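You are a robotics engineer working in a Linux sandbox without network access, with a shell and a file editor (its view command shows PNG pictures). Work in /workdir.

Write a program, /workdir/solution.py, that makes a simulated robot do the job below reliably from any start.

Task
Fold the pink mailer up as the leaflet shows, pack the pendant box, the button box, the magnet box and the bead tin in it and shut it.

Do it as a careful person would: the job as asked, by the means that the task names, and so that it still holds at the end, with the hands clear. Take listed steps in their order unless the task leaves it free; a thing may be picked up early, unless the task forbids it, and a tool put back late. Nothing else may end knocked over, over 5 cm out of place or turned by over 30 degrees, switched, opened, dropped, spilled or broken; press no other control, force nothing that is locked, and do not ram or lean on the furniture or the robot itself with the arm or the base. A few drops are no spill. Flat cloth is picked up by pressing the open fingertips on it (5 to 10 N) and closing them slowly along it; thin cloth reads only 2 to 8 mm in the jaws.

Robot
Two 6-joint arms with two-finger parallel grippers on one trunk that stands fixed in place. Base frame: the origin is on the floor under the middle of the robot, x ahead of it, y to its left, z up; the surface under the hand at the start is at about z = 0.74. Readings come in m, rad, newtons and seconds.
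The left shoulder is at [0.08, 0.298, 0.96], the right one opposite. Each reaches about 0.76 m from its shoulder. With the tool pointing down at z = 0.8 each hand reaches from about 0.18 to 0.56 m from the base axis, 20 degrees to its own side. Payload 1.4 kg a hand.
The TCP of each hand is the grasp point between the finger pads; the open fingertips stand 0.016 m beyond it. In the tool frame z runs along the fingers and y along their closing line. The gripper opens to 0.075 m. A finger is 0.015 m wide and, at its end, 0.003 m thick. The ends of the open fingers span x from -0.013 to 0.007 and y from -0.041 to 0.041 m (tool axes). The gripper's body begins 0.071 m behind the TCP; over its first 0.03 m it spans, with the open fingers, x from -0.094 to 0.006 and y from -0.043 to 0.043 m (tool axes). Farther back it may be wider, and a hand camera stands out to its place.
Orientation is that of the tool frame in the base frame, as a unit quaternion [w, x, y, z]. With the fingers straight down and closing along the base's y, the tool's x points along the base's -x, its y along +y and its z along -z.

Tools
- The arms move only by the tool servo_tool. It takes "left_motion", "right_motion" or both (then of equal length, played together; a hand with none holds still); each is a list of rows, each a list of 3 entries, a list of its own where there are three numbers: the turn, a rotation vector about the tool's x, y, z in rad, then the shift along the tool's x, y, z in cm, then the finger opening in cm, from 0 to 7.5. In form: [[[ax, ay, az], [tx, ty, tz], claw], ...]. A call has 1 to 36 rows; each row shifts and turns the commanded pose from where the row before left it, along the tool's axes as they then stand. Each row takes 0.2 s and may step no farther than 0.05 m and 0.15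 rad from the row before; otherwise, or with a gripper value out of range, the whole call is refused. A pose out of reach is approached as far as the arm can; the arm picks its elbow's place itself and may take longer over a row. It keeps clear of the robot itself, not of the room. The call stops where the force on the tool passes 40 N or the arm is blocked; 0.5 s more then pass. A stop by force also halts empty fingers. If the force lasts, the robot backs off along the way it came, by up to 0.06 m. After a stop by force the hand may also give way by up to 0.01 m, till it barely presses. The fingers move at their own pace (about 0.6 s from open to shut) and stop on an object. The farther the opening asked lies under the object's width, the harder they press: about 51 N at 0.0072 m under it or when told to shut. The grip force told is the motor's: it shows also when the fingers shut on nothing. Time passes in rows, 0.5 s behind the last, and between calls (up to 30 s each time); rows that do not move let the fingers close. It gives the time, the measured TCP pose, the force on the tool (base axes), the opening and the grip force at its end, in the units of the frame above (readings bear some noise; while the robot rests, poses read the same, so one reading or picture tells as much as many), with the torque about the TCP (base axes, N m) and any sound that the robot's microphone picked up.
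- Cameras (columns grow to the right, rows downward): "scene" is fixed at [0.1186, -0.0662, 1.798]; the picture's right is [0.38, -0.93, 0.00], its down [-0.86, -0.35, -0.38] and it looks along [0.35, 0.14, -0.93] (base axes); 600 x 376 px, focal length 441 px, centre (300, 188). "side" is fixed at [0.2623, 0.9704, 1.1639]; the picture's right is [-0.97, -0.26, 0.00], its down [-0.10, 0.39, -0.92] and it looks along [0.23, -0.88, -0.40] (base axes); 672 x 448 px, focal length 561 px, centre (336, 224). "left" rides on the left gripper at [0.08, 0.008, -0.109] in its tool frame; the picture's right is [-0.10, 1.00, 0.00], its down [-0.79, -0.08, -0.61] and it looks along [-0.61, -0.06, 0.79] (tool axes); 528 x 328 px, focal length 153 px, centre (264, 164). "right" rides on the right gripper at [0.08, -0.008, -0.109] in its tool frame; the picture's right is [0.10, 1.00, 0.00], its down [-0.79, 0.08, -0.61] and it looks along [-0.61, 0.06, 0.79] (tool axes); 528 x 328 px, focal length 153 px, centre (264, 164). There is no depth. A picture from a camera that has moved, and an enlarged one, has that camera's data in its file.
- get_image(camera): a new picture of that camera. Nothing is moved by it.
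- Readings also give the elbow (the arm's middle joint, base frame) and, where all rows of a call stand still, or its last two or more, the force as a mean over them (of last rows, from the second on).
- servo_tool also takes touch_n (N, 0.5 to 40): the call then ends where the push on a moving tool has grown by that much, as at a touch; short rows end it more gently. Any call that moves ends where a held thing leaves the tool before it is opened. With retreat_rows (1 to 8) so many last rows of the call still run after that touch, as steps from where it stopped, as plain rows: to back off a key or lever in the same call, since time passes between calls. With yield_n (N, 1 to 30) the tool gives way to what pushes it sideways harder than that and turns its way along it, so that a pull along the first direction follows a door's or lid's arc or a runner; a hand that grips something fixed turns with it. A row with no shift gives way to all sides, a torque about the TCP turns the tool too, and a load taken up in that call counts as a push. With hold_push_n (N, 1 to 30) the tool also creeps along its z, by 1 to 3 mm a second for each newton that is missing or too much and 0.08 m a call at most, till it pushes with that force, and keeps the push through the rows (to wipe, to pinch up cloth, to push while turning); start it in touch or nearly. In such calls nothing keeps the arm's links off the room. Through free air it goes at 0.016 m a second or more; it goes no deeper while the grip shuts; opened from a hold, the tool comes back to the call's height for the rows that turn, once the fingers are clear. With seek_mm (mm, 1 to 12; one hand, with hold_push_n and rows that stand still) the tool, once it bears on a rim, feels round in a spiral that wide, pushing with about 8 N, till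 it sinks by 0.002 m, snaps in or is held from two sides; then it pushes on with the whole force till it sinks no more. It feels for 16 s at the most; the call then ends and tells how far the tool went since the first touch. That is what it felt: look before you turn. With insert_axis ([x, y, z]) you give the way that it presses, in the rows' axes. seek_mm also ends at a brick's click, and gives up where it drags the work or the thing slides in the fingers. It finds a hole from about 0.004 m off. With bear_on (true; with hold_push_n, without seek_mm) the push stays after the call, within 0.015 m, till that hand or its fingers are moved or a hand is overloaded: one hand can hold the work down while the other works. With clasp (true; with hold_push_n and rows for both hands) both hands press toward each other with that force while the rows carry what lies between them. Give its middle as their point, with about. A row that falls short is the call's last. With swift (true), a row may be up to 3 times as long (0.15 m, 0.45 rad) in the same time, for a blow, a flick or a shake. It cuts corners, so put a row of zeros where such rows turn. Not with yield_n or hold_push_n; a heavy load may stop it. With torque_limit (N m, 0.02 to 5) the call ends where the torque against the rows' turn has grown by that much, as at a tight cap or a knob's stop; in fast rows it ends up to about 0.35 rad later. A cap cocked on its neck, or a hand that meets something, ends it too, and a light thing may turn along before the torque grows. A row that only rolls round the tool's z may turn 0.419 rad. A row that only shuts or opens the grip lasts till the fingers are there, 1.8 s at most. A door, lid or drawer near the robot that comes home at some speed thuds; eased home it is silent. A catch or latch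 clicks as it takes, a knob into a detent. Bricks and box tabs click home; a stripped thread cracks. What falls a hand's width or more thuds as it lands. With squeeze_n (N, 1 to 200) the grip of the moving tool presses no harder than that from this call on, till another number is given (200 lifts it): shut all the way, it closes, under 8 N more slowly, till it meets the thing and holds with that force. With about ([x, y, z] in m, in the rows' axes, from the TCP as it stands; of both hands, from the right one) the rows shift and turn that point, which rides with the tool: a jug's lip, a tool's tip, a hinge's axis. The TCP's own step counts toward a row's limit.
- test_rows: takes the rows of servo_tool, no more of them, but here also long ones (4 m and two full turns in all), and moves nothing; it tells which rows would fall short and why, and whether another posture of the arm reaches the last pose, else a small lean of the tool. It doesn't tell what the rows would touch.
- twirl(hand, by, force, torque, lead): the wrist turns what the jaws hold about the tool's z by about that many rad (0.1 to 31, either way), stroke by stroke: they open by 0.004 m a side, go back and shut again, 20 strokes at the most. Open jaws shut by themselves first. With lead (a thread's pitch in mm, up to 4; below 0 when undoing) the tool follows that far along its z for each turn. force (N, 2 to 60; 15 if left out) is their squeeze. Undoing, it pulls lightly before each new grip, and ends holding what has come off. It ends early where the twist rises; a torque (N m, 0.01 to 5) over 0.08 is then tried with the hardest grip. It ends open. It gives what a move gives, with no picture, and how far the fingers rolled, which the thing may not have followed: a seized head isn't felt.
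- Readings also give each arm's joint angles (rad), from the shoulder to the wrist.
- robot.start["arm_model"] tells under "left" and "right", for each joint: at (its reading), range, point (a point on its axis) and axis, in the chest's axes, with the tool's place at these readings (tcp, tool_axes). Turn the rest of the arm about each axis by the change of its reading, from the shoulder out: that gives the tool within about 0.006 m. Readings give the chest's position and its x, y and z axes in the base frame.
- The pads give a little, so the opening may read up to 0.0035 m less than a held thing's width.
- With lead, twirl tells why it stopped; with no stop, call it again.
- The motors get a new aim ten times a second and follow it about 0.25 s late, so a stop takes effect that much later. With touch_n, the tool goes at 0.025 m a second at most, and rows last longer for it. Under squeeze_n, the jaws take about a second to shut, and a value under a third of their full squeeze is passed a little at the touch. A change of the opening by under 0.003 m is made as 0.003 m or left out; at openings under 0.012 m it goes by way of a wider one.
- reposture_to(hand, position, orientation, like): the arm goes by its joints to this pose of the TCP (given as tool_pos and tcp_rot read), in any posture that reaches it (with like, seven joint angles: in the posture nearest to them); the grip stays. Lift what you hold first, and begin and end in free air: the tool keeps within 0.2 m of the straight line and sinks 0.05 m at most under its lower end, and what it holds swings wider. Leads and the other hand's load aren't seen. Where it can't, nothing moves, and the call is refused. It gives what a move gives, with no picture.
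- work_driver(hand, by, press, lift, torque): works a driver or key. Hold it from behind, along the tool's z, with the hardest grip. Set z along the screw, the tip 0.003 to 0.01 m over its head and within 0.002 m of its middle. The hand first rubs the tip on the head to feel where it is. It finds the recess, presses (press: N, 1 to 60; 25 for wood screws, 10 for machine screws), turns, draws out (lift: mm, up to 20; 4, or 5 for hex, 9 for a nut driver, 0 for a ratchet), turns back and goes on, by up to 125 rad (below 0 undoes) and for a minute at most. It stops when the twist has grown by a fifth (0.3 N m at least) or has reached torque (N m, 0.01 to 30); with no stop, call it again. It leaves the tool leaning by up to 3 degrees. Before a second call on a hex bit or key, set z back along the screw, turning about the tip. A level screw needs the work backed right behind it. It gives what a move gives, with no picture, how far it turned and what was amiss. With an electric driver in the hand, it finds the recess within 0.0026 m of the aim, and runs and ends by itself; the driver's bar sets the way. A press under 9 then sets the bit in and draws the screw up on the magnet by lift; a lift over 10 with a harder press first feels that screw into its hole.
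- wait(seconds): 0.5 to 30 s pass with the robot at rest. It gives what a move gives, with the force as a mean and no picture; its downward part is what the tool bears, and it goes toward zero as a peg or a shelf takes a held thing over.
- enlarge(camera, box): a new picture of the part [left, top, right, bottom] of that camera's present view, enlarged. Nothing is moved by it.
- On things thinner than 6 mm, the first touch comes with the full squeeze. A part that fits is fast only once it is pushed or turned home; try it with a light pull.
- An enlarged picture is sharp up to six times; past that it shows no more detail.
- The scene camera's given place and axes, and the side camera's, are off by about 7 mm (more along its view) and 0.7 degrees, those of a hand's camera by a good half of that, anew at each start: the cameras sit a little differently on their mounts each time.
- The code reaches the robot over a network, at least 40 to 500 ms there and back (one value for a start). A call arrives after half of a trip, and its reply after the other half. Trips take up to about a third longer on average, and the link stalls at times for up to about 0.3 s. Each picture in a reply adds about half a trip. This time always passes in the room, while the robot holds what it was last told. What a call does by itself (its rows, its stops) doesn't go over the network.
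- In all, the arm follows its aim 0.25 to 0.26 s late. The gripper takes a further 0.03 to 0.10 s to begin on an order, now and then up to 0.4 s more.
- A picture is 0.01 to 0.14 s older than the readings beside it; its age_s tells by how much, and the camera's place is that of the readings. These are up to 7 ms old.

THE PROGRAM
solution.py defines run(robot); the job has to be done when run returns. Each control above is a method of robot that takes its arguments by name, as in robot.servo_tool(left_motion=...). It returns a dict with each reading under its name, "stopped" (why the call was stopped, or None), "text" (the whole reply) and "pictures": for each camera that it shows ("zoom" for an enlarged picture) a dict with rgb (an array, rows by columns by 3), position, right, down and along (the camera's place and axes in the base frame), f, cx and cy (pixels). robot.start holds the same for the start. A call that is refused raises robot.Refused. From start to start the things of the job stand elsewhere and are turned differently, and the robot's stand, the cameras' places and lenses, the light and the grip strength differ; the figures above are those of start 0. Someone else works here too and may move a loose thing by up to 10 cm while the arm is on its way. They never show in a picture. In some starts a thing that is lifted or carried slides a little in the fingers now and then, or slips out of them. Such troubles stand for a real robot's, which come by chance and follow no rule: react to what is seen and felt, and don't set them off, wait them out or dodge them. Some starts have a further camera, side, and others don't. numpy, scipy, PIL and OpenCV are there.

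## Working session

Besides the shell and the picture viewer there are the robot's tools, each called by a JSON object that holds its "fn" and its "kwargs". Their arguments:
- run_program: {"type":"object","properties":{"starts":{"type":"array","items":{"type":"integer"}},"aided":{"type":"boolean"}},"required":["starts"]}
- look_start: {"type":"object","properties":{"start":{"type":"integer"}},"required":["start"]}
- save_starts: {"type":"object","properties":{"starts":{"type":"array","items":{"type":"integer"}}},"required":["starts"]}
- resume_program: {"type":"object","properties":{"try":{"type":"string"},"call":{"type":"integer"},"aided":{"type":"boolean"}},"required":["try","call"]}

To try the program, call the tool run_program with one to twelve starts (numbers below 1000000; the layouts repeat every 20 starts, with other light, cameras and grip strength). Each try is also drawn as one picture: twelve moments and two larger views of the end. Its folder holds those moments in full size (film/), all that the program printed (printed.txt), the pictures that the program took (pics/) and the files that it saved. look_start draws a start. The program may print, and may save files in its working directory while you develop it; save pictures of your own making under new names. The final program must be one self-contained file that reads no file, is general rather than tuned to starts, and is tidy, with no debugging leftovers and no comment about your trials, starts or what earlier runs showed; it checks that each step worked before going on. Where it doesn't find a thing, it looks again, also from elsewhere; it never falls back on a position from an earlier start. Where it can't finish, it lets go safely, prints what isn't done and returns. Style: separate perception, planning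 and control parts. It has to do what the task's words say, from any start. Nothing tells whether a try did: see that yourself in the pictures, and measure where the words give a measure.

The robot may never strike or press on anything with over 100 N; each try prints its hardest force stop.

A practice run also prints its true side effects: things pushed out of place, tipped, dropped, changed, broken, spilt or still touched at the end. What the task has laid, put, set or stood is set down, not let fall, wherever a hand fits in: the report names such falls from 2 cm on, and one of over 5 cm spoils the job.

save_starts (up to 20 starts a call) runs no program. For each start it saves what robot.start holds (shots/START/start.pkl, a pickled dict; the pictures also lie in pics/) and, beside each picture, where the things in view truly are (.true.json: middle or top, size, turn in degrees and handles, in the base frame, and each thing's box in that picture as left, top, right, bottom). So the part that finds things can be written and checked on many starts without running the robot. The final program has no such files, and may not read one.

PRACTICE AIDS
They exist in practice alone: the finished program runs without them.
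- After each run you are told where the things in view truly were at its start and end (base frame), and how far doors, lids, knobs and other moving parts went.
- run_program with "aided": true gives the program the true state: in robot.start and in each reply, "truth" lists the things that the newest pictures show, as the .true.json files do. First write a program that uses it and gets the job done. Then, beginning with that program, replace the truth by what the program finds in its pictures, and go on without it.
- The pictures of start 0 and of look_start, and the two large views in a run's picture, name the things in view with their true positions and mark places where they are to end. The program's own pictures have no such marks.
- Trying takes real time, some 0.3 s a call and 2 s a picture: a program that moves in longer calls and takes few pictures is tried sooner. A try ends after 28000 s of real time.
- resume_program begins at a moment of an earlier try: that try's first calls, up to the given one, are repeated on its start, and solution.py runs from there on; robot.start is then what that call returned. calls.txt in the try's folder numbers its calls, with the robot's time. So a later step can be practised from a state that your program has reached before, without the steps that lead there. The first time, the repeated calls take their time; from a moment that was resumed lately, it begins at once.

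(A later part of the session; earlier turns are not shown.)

```bash
cd /workdir; ls; ls src dev; wc -l src/* dev/*.py
```

```text
__pycache__
dev
log.txt
pics
runs
shots
solution.py
src
start0
dev:
an_or.py
card.py
devx.py
dry.py
e1.py
e2.py
e3.py
e4.py
gen_or.py
geom.py
kin0.py
lg.sh
lib0.py
main.py
mk.sh
model.py
mont.py
old_fold.py
or_in.pkl
ov.py
rect0.npy
rect0.py
stop
x1.py
x2.py

src:
00_head.py
10_geometry.py
20_vision.py
30_eyes.py
40_arms.py
50_moves.py
60_fold.py
80_job.py
     9 src/00_head.py
   240 src/10_geometry.py
   305 src/20_vision.py
    56 src/30_eyes.py
   105 src/40_arms.py
    67 src/50_moves.py
   139 src/60_fold.py
    14 src/80_job.py
    13 dev/an_or.py
    79 dev/card.py
   116 dev/devx.py
    80 dev/dry.py
    27 dev/e1.py
    19 dev/e2.py
    14 dev/e3.py
    14 dev/e4.py
    22 dev/gen_or.py
    18 dev/geom.py
    14 dev/kin0.py
   133 dev/lib0.py
    18 dev/main.py
    80 dev/model.py
    18 dev/mont.py
   302 dev/old_fold.py
     9 dev/ov.py
    30 dev/rect0.py
    21 dev/x1.py
    23 dev/x2.py
  1985 total
```

```bash
cd /workdir; cat src/00_head.py src/10_geometry.py
```

```text
"""Fold the pink mailer, pack the four small things in it and shut it."""
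import re
from collections import namedtuple

import cv2
import numpy as np
from scipy import linalg, ndimage, optimize
from scipy.spatial.transform import Rotation


# ----------------------------------------------------------------------------
# Geometry. Lengths are in mm and angles in degrees; only class Arms and class
# View deal in the robot's own units.
# ----------------------------------------------------------------------------

HANDS = ("left", "right")
SIDE = {"left": -1, "right": 1}  # the hand's side along the mailer's x
OTHER = {"left": "right", "right": "left"}
UP = np.array([0.0, 0.0, 1.0])
TABLE = 740.0

Pose = namedtuple("Pose", "p R w")  # TCP, tool axes (columns), finger opening


class Failure(Exception):
    """A step that could not be done."""


def vec(*values):
    return np.array(values, float)


def unit(v):
    return np.asarray(v, float) / np.linalg.norm(v)


def sin(a):
    return np.sin(np.radians(a))


def cos(a):
    return np.cos(np.radians(a))


def tan(a):
    return np.tan(np.radians(a))


def wrap(a, period=360):
    return (a + period / 2) % period - period / 2


def turn(rotvec):
    return Rotation.from_rotvec(np.radians(rotvec)).as_matrix()


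def turn_between(Ra, Rb):
    """The rotation vector, in the axes Ra, that takes Ra to Rb."""
    return np.degrees(Rotation.from_matrix(Ra.T @ Rb).as_rotvec())


def axes(z, x):
    """A frame with this z, and its x as near to the given one as may be."""
    z = unit(z)
    x = unit(x - z * (z @ x))
    return np.c_[x, np.cross(z, x), z]


def rigid(R=np.eye(3), p=(0, 0, 0)):
    T = np.eye(4)
    T[:3, :3], T[:3, 3] = R, p
    return T


def apply(T, points):
    return np.asarray(points, float) @ T[:3, :3].T + T[:3, 3]


def between(a, b, share):
    """The pose this share of the way from a to b."""
    return Pose(a.p + share * (b.p - a.p), a.R @ turn(share * turn_between(a.R, b.R)), b.w)


def shifted(pose, by, w=None):
    return Pose(pose.p + by, pose.R, pose.w if w is None else w)


def moved(T, pose):
    return Pose(apply(T, pose.p), T[:3, :3] @ pose.R, pose.w)


def nudge(values, pivot):
    """The transform that turns by values[3:] about the pivot and shifts by values[:3]."""
    R = turn(values[3:])
    return rigid(R, pivot - R @ pivot + values[:3])


# ---- the arms

FINGERTIP = vec(2, 0, 16)  # in tool axes, fingers shut
WRIST = vec(44, 0, 166.3)  # from the wrist's centre to the TCP, in tool axes
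TOOL_DOWN = np.diag([-1.0, 1.0, -1.0])
JOINT_LOW = vec(-147.8, -88, 2, -88, -88, -118)
JOINT_HIGH = vec(147.8, 118, 175, 88, 88, 118)
STIFFNESS = vec(180, 350, 240, 14, 16, 9.5) * 1000  # of the joints, N mm per rad


def shoulder(hand):
    return vec(60, -300 * SIDE[hand], 960)


def joints_for(hand, pose):
    """The joint angles of a pose, and how far (degrees) they are from a limit."""
    wrist = pose.p - pose.R @ WRIST - shoulder(hand)
    base = np.degrees(np.arctan2(wrist[1], wrist[0]))
    local = turn(-base * UP) @ pose.R @ TOOL_DOWN
    pitch, swing, roll = Rotation.from_matrix(local).as_euler("YXZ", degrees=True)
    out = np.hypot(wrist[0], wrist[1]) - 20 + 74 * sin(pitch)
    up = wrist[2] + 74 * cos(pitch)
    upper, fore, span = 264, np.hypot(245, 60), np.hypot(out, up)
    bend = np.degrees(np.arccos(np.clip((span**2 - upper**2 - fore**2) / (2 * upper * fore), -1, 1)))
    lift = np.degrees(np.arctan2(out, up) - np.arctan2(fore * sin(bend), upper + fore * cos(bend)))
    elbow = bend + np.degrees(np.arctan2(60, 245))
    q = vec(base, lift, elbow, pitch - lift - elbow + 180, swing, roll)
    return q, min((q - JOINT_LOW).min(), (JOINT_HIGH - q).min(), (upper + fore - span) / 2)


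def links(hand, q):
    """The frames of the six links, each with its origin on its joint's axis, and the tool's."""
    steps = ((shoulder(hand), q[0] * UP), ((20, 0, 0), (0, q[1], 0)), ((0, 0, 264), (0, q[2], 0)),
             ((-60, 0, 245), (0, q[3] - 180, 0)), ((0, 0, -74), (q[4], 0, 0)), ((0, 0, 0), q[5] * UP))
    frames, T = [], np.eye(4)
    for offset, rotation in steps:
        T = T @ rigid(turn(rotation), offset)
        frames.append(T)
    return frames + [T @ rigid(TOOL_DOWN, TOOL_DOWN @ WRIST)]


def jacobian(hand, q, point):
    """How a point of the tool shifts (mm) and the tool turns (rad) per rad of each joint."""
    spins = [T[:3, axis] for T, axis in zip(links(hand, q), (2, 1, 1, 1, 0, 2))]
    return np.array([np.r_[np.cross(spin, point - T[:3, 3]), spin] for T, spin in zip(links(hand, q), spins)]).T


def misreading(hand, q, errors):
    """From the tool's pose as read to the true one. errors: the shoulder's shift and the joints' offsets."""
    return rigid(p=errors[:3]) @ links(hand, q + errors[3:])[-1] @ np.linalg.inv(links(hand, q)[-1])


def fingertip(pose, finger=0):
    """The tip of finger +1 or -1 (by the tool's y), or the middle between them."""
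    return pose.p + pose.R @ (FINGERTIP + vec(0, finger * pose.w / 2, 0))


def loaded(hand, pose, force, finger=0):
    """What to tell the soft arm, so that it stands at the pose while its fingertip exerts the force."""
    q = joints_for(hand, pose)[0]
    give = jacobian(hand, q, fingertip(pose, finger))[:3].T @ force / STIFFNESS
    free, told = links(hand, q)[-1], links(hand, q + np.degrees(give))[-1]
    return Pose(pose.p + told[:3, 3] - free[:3, 3], told[:3, :3], pose.w)


# ---- the mailer. Its frame: x along the front wall, y toward the lid, z up.

BOARD = 3.0
FRONT, RIM, SIDE_FOLD, EAR_FOLD, WING_FOLD = 51.5, 128.8, 83.2, 79.8, 72.0
TUCK_FOLD, TOP_FOLD, INNER_FOLD, INNER_EDGE = 228.0, 160.3, 167.1, 241.5
WALL = RIM - FRONT

Panel = namedtuple("Panel", "parent fold outward outline")


def make_panels():
    """Each panel's parent, a point of its fold, the way it extends, and its outline when flat."""
    def mirrored(points, sx=1, sy=1):
        return np.array(points, float) * (sx, sy)

    def about_x(half):
        return np.r_[mirrored(half), mirrored(half, sx=-1)[::-1]]

    def about_y(half):
        return np.r_[mirrored(half), mirrored(half, sy=-1)[::-1]]

    ear = [(80, 55), (123, 55), (127, 59), (127, 110.5), (103, 125), (80, 127)]
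    wing = [(72, 223.5), (140, 198.5), (140, 174.5), (127, 160), (116.5, 150), (98, 138.5), (82, 133), (72, 131.5)]
    tuck = [(67.5, TUCK_FOLD), (67.5, 281), (66, 289), (61.6, 295), (55, 299.5), (47.5, 301)]
    panels = {
        "base": Panel(None, None, None, about_x([(SIDE_FOLD, -FRONT), (SIDE_FOLD, FRONT)])),
        "front": Panel("base", (0, -FRONT), (0, -1), about_x([(80.5, -FRONT), (80.5, -RIM)])),
        "back": Panel("base", (0, FRONT), (0, 1), about_x([(80.5, FRONT), (80.5, RIM)])),
        "lid": Panel("back", (0, RIM), (0, 1), about_x([(72.7, RIM), (72.7, TUCK_FOLD)])),
        "tuck": Panel("lid", (0, TUCK_FOLD), (0, 1), about_x(tuck)),
    }
    for hand, s in SIDE.items():
        for name, parent, fold, outline in (
                ("front ear", "front", EAR_FOLD, mirrored(ear, sy=-1)),
                ("back ear", "back", EAR_FOLD, ear),
                ("wing", "lid", WING_FOLD, wing),
                ("outer", "base", SIDE_FOLD, about_y([(SIDE_FOLD, 53), (TOP_FOLD, 53)])),
                ("top", hand + " outer", TOP_FOLD, about_y([(TOP_FOLD, 53), (INNER_FOLD, 49)])),
                ("inner", hand + " top", INNER_FOLD, about_y([(INNER_FOLD, 48.7), (INNER_EDGE, 46)]))):
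            panels[f"{hand} {name}"] = Panel(parent, (s * fold, 0), (s, 0), mirrored(outline, sx=s))
    return panels


PANELS = make_panels()


class Mailer:
    """Where the mailer lies and how far each of its panels is folded."""

    def __init__(self, origin, yaw, folds=None):
        self.origin, self.yaw = vec(*origin), float(yaw)
        self.folds = {name: 0.0 for name in PANELS if name != "base"}
        self.folds.update(folds or {})

    def copy(self):
        return Mailer(self.origin, self.yaw, self.folds)

    def folded(self, folds):
        return Mailer(self.origin, self.yaw, {**self.folds, **folds})

    def frame(self):
        return rigid(turn(self.yaw * UP), self.origin)

    def world(self, point):
        return apply(self.frame(), point)

    def direction(self, v):
        return turn(self.yaw * UP) @ np.asarray(v, float)

    def local(self, point):
        return (np.asarray(point, float) - self.origin) @ turn(self.yaw * UP)

    def panel_frames(self):
        """For each panel, the transform from the flat blank's frame to the world."""
        frames = {"base": self.frame()}
        for name, (parent, fold, outward, _) in PANELS.items():
            if parent:
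                R = turn(vec(outward[1], -outward[0], 0) * self.folds[name])
                pivot = vec(*fold, BOARD / 2)
                frames[name] = frames[parent] @ rigid(R, pivot - R @ pivot)
        return frames

    def tool(self, tip, pointing, camera, w=0.0, finger=0, panel=None):
        """The pose with a fingertip at tip. All is given in the mailer's frame, or as on a panel of the flat blank."""
        R = axes(pointing, vec(*camera))
        pose = Pose(tip - R @ (FINGERTIP + vec(0, finger * w / 2, 0)), R, float(w))
        return moved(self.panel_frames()[panel] if panel else self.frame(), pose)
```

```bash
cd /workdir; cat src/40_arms.py src/50_moves.py src/60_fold.py src/80_job.py dev/main.py
```

```text
# ----------------------------------------------------------------------------
# Control
# ----------------------------------------------------------------------------

ROW_TIME, ROW_SHIFT, ROW_TURN, CALL_ROWS = 0.2, 48.0, 8.3, 36


class Arms:
    """Moves the hands through poses. These are true poses, as far as the arms' errors are known."""

    def __init__(self, robot):
        self.robot, self.reading = robot, robot.start
        self.errors = {hand: np.zeros(9) for hand in HANDS}
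        self.told = {hand: self.as_read(hand) for hand in HANDS}

    def call(self, name, **arguments):
        reply = getattr(self.robot, name)(**arguments)
        if "left_tool_pos" in reply:
            self.reading = reply
        return reply

    def as_read(self, hand):
        w, x, y, z = self.reading[hand + "_tcp_rot"]
        return Pose(1000 * vec(*self.reading[hand + "_tool_pos"]), Rotation.from_quat([x, y, z, w]).as_matrix(),
                    1000 * self.reading[hand + "_grip_width"])

    def to_true(self, hand, pose):
        return moved(misreading(hand, joints_for(hand, pose)[0], self.errors[hand]), pose)

    def to_told(self, hand, pose):
        errors = self.errors[hand]
        q = joints_for(hand, shifted(pose, -errors[:3]))[0] - errors[3:]
        return moved(np.linalg.inv(misreading(hand, q, errors)), pose)

    def pose(self, hand):
        return self.to_true(hand, self.as_read(hand))

    def aim(self, hand):
        return self.to_true(hand, self.told[hand])

    def tip(self, hand, finger=0):
        return fingertip(self.pose(hand), finger)

    def force(self, hand):
        return vec(*self.reading[hand + "_contact_force"])

    def lag(self, hand):
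        """From where the fingertip is to where it was told to be."""
        return fingertip(self.aim(hand)) - self.tip(hand)

    def wait(self, seconds):
        self.call("wait", seconds=seconds)

    def move(self, ways, speed=200.0, spin=40.0, **options):
        """Takes each hand through its list of poses, in step. Gives the reason of a stop, or None."""
        rows = {hand: [self.told[hand]] for hand in ways}
        for i in range(max(map(len, ways.values()))):
            legs = {hand: (rows[hand][-1], self.to_told(hand, way[min(i, len(way) - 1)])) for hand, way in ways.items()}
            count = max(max(np.linalg.norm(b.p - a.p) / min(speed * ROW_TIME, ROW_SHIFT),
                            np.linalg.norm(turn_between(a.R, b.R)) / min(spin * ROW_TIME, ROW_TURN))
                        for a, b in legs.values())
            count = max(1, int(np.ceil(count - 1e-6)))
            for hand, (a, b) in legs.items():
                rows[hand] += [between(a, b, (k + 1) / count) for k in range(count)]
        for first in range(0, len(rows[hand]) - 1, CALL_ROWS):
            stopped = self.play({hand: poses[first:first + CALL_ROWS + 1] for hand, poses in rows.items()}, options)
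            if stopped:
                return stopped
        return None

    def play(self, rows, options):
        motions = {hand + "_motion": [[np.radians(turn_between(a.R, b.R)).tolist(), (a.R.T @ (b.p - a.p) / 10).tolist(),
                                       float(np.clip(b.w / 10, 0, 7.5))] for a, b in zip(poses, poses[1:])]
                   for hand, poses in rows.items()}
        reply = self.call("servo_tool", **motions, **options)
        short = re.search(r"hand out of reach.*", reply["text"])
        stopped = reply["stopped"] or (short and short.group(0))
        row = re.search(r"row (\d+)", stopped or "")
        for hand, poses in rows.items():
            last = min(int(row.group(1)), len(poses) - 1) if row else len(poses) - 1
            a, b, now = poses[last - 1], poses[last], self.as_read(hand)
            step = b.p - a.p
            if "now the measured one" in (stopped or "") or hand + " hand out of reach" in reply["text"]:
                self.told[hand] = now._replace(w=b.w)
            elif stopped and step @ step > 1e-6:
                self.told[hand] = b._replace(p=a.p + step * ((now.p - a.p) @ step) / (step @ step))
            else:
                self.told[hand] = b
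        return stopped

    def go(self, hand, *poses, **options):
        return self.move({hand: list(poses)}, **options)

    def shift(self, hand, by, w=None, **options):
        return self.go(hand, shifted(self.aim(hand), by, w), **options)

    def settle(self, hand, pose, finger=0, rounds=2, limit=12.0):
        """Adds to the command what the arm gives under its load, so that the fingertip gets to the pose."""
        for _ in range(rounds):
            miss = fingertip(pose, finger) - self.tip(hand, finger)
            if np.linalg.norm(miss) < 1.5:
                break
            self.shift(hand, miss * min(1.0, limit / np.linalg.norm(miss)), speed=60)


class Moves:
    """The moves that several steps share. Places and directions are given in the mailer's frame."""

    def __init__(self, robot):
        self.arms = Arms(robot)
        self.eyes = Eyes(self.arms)
        self.box = None

    def tool(self, hand, tip, pointing, camera=(0, -1, 0), w=0.0, finger=0, force=(0, 0, 0)):
        """The command that has a fingertip at tip while it exerts the force."""
        return loaded(hand, self.box.tool(tip, pointing, camera, w, finger), self.box.direction(force), finger)

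    def offset(self, pose, by, w=None):
        return shifted(pose, self.box.direction(by), w)

    def rest_pose(self, hand):
        s = SIDE[hand]
        return self.box.tool((s * 250, -20, 170), (-s * 0.1, 0.35, -1), (s, -0.7, 0))

    def rest(self, *hands):
        self.arms.move({hand: [self.rest_pose(hand)] for hand in hands or HANDS})

    def look(self, **spread):
        self.box = self.eyes.follow(self.box, {name.replace("_", " "): value for name, value in spread.items()})

    def pin(self, hand, x, y, lean=16, forward=0, camera=(0, -1, 0), force=22, above=100):
        """Presses the card to the table with shut fingers."""
        pose = self.box.tool((x, y, BOARD), (-SIDE[hand] * tan(lean), tan(forward), -1), camera)
        self.arms.go(hand, shifted(pose, above * UP), shifted(pose, 12 * UP))
        self.arms.go(hand, pose, loaded(hand, pose, -force * UP), speed=60)
        say(self, "pin", hand)

    def lift_off(self, *hands, height=110):
        poses = {hand: self.arms.pose(hand)._replace(w=self.arms.aim(hand).w) for hand in hands}
        self.arms.move({hand: [shifted(pose, 3 * UP), shifted(pose, height * UP)] for hand, pose in poses.items()})

    def slide(self, origin, yaw, spots, press=6.0):
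        """Drags the mailer to a new place with a fingertip of each hand."""
        arms, start = self.arms, self.box
        swing = wrap(yaw - start.yaw)
        steps = 2 + int(max(abs(swing) / 12, np.linalg.norm(origin - start.origin) / 45))
        stages = [Mailer(start.origin + share * (origin - start.origin), start.yaw + share * swing, start.folds)
                  for share in np.linspace(0, 1, steps)]
        ways = {hand: [Pose(stage.world((*spots[hand], BOARD)), axes((0.1, 0.33 * s, -1), (-1, 0, 0)), 0.0) for stage in stages]
                for hand, s in SIDE.items()}
        ways = {hand: [shifted(pose, -pose.R @ FINGERTIP) for pose in way] for hand, way in ways.items()}
        arms.move({hand: [shifted(way[0], 100 * UP), shifted(way[0], 12 * UP)] for hand, way in ways.items()})
        arms.move({hand: [loaded(hand, way[0], -press / 2 * UP)] for hand, way in ways.items()}, speed=50)
        say(self, "slide down", *HANDS)
        bias = {hand: -1.5 * UP for hand in HANDS}
        for k in list(range(1, steps)) + [steps - 1] * 2:
            misses = {hand: (fingertip(way[k]) - arms.tip(hand)) * (1, 1, 0) for hand, way in ways.items()}
            if k == steps - 1 and max(map(np.linalg.norm, misses.values())) < 4:
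                break
            poses = {}
            for hand, way in ways.items():
                bias[hand] = bias[hand] + np.clip((arms.force(hand)[2] - press - 2) / 3.5, -2, 2) * UP
                poses[hand] = [loaded(hand, shifted(way[k], bias[hand] + 2 * UP), press * (0.7 * unit(way[k].p - way[k - 1].p) - UP))]
            arms.move(poses, speed=100)
            for hand, way in ways.items():
                bias[hand] = bias[hand] + np.clip(0.7 * (fingertip(way[k]) - arms.tip(hand)), -10, 10) * (1, 1, 0)
            self.box = stages[k]
            say(self, "slid", *HANDS)
        self.box = stages[-1]
        self.lift_off(*HANDS)


class Folding(Moves):
    """Steps 1 to 5 of the leaflet."""

    def crease_side(self, hand, y, goal=95.0, push=8.0, w=50.0):
        """Lifts the flat inner wall by the friction of one finger's pad against its edge, and so creases its fold."""
        arms, s, radius = self.arms, SIDE[hand], 77.5
        finger = -s

        def at(out, up, inward=0.0, upward=0.0, lean=12.0):
            return self.tool(hand, (s * out, y, up), (-s * tan(lean), 0, -1), w=w, finger=finger, force=(-s * inward, 0, upward))

        arms.go(hand, at(INNER_EDGE + 14, 100), at(INNER_EDGE + 14, 10))
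        arms.go(hand, at(INNER_EDGE + 12, 0), at(INNER_EDGE + 12, 0, 0, -8), speed=50)
        table = self.box.local(arms.tip(hand, finger))[2]
        say(self, "table %.1f" % table, (hand, finger))
        arms.go(hand, at(INNER_EDGE + 10, table, 2, -3), at(INNER_EDGE - 2, table, 3, -3), at(INNER_EDGE - 2, table, 6, -4), speed=50)
        edge = s * self.box.local(arms.tip(hand, finger))[0]
        say(self, "edge %.1f" % edge, (hand, finger))

        def lifted(a):
            along, across = push * np.interp(a, (0, 40, 90), (1, 0.8, 0.4)), 1.8 * min(1, a / 20)
            return at(edge - radius * (1 - cos(a)), table + radius * sin(a),
                      along * cos(a) + across * sin(a), across * cos(a) - along * sin(a), 12 + min(a / 4, 16))

        arms.go(hand, at(edge, table, 0.8 * push, -5), at(edge, table, push, -2), *[lifted(a) for a in (2, 5, 10, 20, 30)], speed=70)
        say(self, "lift 30", (hand, finger))
        arms.go(hand, *[lifted(a) for a in np.linspace(40, goal, 6)], speed=80)
        arms.wait(2)
        say(self, "creased", (hand, finger))
        arms.go(hand, at(225, 85, lean=24), at(255, 130, lean=20))
        self.box.folds.update({hand + " top": 7, hand + " inner": 31})

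    def on_handle(self, w=0.0, back=0.0, slope=0.0):
        """The left hand astride the creased inner wall, with the blank raised by slope about its right end."""
        pose = self.box.tool((-216 - back, 24, BOARD / 2), (1, 0, 0), (0, -1, 0), w, panel="left inner")
        return moved(nudge(np.r_[0, 0, 0, self.box.direction((0, slope, 0))], self.box.world((INNER_EDGE, 0, 0))), pose)

    def take_handle(self):
        self.arms.go("left", shifted(self.on_handle(46, 50), 40 * UP), self.on_handle(46, 45), self.on_handle(46))
        self.arms.go("left", self.on_handle())
        say(self, "pinched", "left")

    def carry(self, x):
        self.box = Mailer((x, 0, TABLE), -90, self.box.folds)
        self.arms.go("left", self.on_handle(), speed=100)
        say(self, "carried", "left")

    def leave_handle(self):
        self.arms.go("left", self.on_handle(40))
        self.arms.go("left", self.on_handle(40, 40), shifted(self.on_handle(0, 45), 45 * UP))

    def crease_by_ear(self, wall, goal, skew, bend=45.0, slope=17.0):
        """The left hand lifts the blank, so that the right one can pinch an ear and turn the wall up by it."""
        arms, ear, side = self.arms, f"right {wall} ear", 1 if wall == "back" else -1

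        def on_ear(a=0.0, w=0.0, back=0.0, lower=0.0, bend=bend):
            pointing = vec(-cos(skew), -side * sin(skew), 0)
            tip = vec(101, side * (88 if wall == "back" else 100), BOARD / 2 + (w / 2 - lower) * (lower > 0)) - back * pointing
            return self.box.folded({wall: a, ear: bend}).tool(tip, pointing, (0, -1, 0), w, panel=ear)

        ready = self.offset(on_ear(0, 50, 0, 6), (6, 0, 0))
        aside = self.offset(ready, (50, 0, 8))
        arms.move({"left": [self.on_handle(), self.on_handle(0, 0, slope)], "right": [shifted(aside, 110 * UP), shifted(aside, 60 * UP)]})
        tipped(self, slope)
        arms.go("right", aside, ready, speed=100)
        say(self, "astride", "left", "right")
        snap(self, (60, 0, 30), 400, "scene")
        moving(self, wall)
        tipped(self, 0)
        arms.move({"left": [self.on_handle()], "right": [on_ear(0, 50, 0, 2)]}, speed=120)
        say(self, "down", "left", "right")
        arms.go("right", *[on_ear(0, w, 0, 2) for w in (40, 30, 20, 10)], on_ear(0, 0))
        arms.wait(0.5)
        say(self, "ear held", "left", "right")
        arms.go("right", *[shifted(on_ear(a), -UP) for a in np.linspace(0, goal, 9)[1:]], speed=100)
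        arms.wait(2)
        say(self, wall + " creased", "left", "right")
        snap(self, (0, 0, 50), 500)
        rest = (goal - 15) * 0.62
        arms.go("right", on_ear(rest + 15), on_ear(rest + 4, bend=bend - 12), on_ear(rest + 4, 30, bend=bend - 12), speed=100)
        arms.go("right", on_ear(rest + 4, 40, 40, bend=bend - 12), self.offset(on_ear(rest + 4, 0, 45, bend=bend - 12), (30, 0, 60)))
        self.box.folds.update({wall: rest, ear: 0.6 * (bend - 15)})
        moving(self)
        say(self, "let go", "left", "right")

    def raise_back(self, goal=155.0):
        arms = self.arms

        def on_tuck(a, x=None, force=0.0):
            r = np.interp(a, (105, 145), (198, 105))
            off = max(5, 27 * cos(a) + 6 * sin(a))
            tip = (x or np.interp(a, (70, 100), (30, -10)), FRONT + r * cos(a) + off * sin(a), max(r * sin(a) - off * cos(a), 10))
            return self.tool("right", tip, (-1, np.interp(a, (90, 150), (0.25, -0.2)), -0.7), force=force / r * vec(0, -sin(a), cos(a)))

        start = self.box.folds["back"]
        self.pin("left", -142, 0, 28, force=25, above=70)
        beside = on_tuck(start - 8, 110)
        arms.go("right", self.offset(beside, (70, -60, 50)), self.offset(beside, (40, 0, 0)), beside, on_tuck(start - 8))
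        moving(self, "back")
        for angles in (np.linspace(start + 5, 60, 3), (70, 80, 90, 100), (110, 120, 130, 140, 148, goal)):
            arms.go("right", *[on_tuck(a, force=250) for a in angles], speed=120)
            say(self, "back %d" % angles[-1], "right")
        arms.wait(3)
        say(self, "dwelt", "right", "left")
        snap(self, (0, 0, 50), 550)
        arms.go("right", *[on_tuck(a) for a in (140, 120, 100, 85, 75)], on_tuck(75, 190))
        self.box.folds["back"] = 90
        moving(self)
        self.lift_off("left")
        self.rest()

    def raise_front(self, goal=150.0, x=-45.0, tilt=27.0):
        arms = self.arms

        def on_front(a, off=0.0, force=0.0):
            if a < 90 - tilt:
                y, z = -FRONT - WALL * cos(a) + 22 * sin(tilt) - 8 * cos(tilt), WALL * sin(a) - 22 * cos(tilt) - 8 * sin(tilt)
            else:
                y, z = -FRONT - 56 * cos(a) - 4.5 * sin(a), BOARD / 2 + 56 * sin(a) - 4.5 * cos(a)
            return self.tool("right", (x, y - off, max(z, 8)), (-0.25, tan(tilt), -1), (1, 0, 0), force=force * vec(0, sin(a), cos(a)))

        start = self.box.folds["front"]
        self.pin("left", -148, 0, 30, force=25, above=70)
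        arms.go("right", shifted(on_front(start, 10), 90 * UP), shifted(on_front(start, 18), 25 * UP), on_front(start, 16))
        moving(self, "front")
        for angles in (np.linspace(start, 70, 4), (80, 90, 105), (120, 130, 140, goal)):
            arms.go("right", *[on_front(a, force=4) for a in angles], speed=80)
            say(self, "front %d" % angles[-1], "right")
        arms.settle("right", on_front(goal))
        arms.wait(2)
        say(self, "dwelt", "right", "left")
        snap(self)
        arms.go("right", *[on_front(a) for a in (130, 110, 90, 75)], shifted(on_front(75, 10), 80 * UP))
        self.box.folds["front"] = 90
        moving(self)
        self.lift_off("left")
        self.rest()


class Job(Folding):
    def survey(self):
        """Looks at the flat blank from several postures, which shows the errors of arms and cameras."""
        stations = ((330, 300, 170, 5, 0, 0), (420, 250, 90, 35, 10, 0), (300, 130, 110, 5, 25, 70), (450, 130, 120, 15, 0, 80),
                    (320, 200, 70, 20, 15, 20))
        for x, y, z, lean, forward, roll in stations:
            poses = {}
            for hand, s in SIDE.items():
                R = axes((tan(forward), s * tan(lean), -1), (-cos(roll), -s * sin(roll), 0))
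                poses[hand] = [Pose(vec(x, -s * y, TABLE + z), R, 75.0)]
            self.arms.move(poses)
            self.box = self.eyes.find_flat(self.box)
def run(robot):
    job,at=begin(robot)
    flat={'left':(-148,-35),'right':(148,-35)}
    def cal():
        job.survey(); log(job.arms.errors)
    def mid(x,flat_=False):
        def f():
            job.slide(vec(x,0,740),-90,flat); job.rest()
            if flat_: job.box=job.eyes.find_flat(job.box)
            else: job.look()
        return f
    def crease():
        job.pin('right',20,22,16); job.crease_side('left',22); job.lift_off('right'); job.rest(); job.look(left_top=3,left_inner=12,left_outer=3)
    def backear(): job.take_handle(); job.crease_by_ear('back',65,15); job.carry(345); job.leave_handle(); job.rest(); job.look(back=10,right_back_ear=10,left_top=2,left_inner=8)
    def back(): job.raise_back(); job.look(back=10,lid=4,tuck=4,right_back_ear=10,left_top=2,left_inner=8)
    def frontear(): job.take_handle(); job.carry(420); job.crease_by_ear('front',80,25); job.leave_handle(); job.rest(); job.look(front=10,back=3,right_front_ear=10,left_top=2,left_inner=8)
    def front(): job.raise_front(); job.look(front=10,back=4,lid=2,tuck=2,right_front_ear=10,left_top=2,left_inner=8)
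    stages(job,at,[('cal',cal),('place',mid(335,True)),('crease',crease),('back',backear),('back2',back),('front',frontear),('front2',front)])
```

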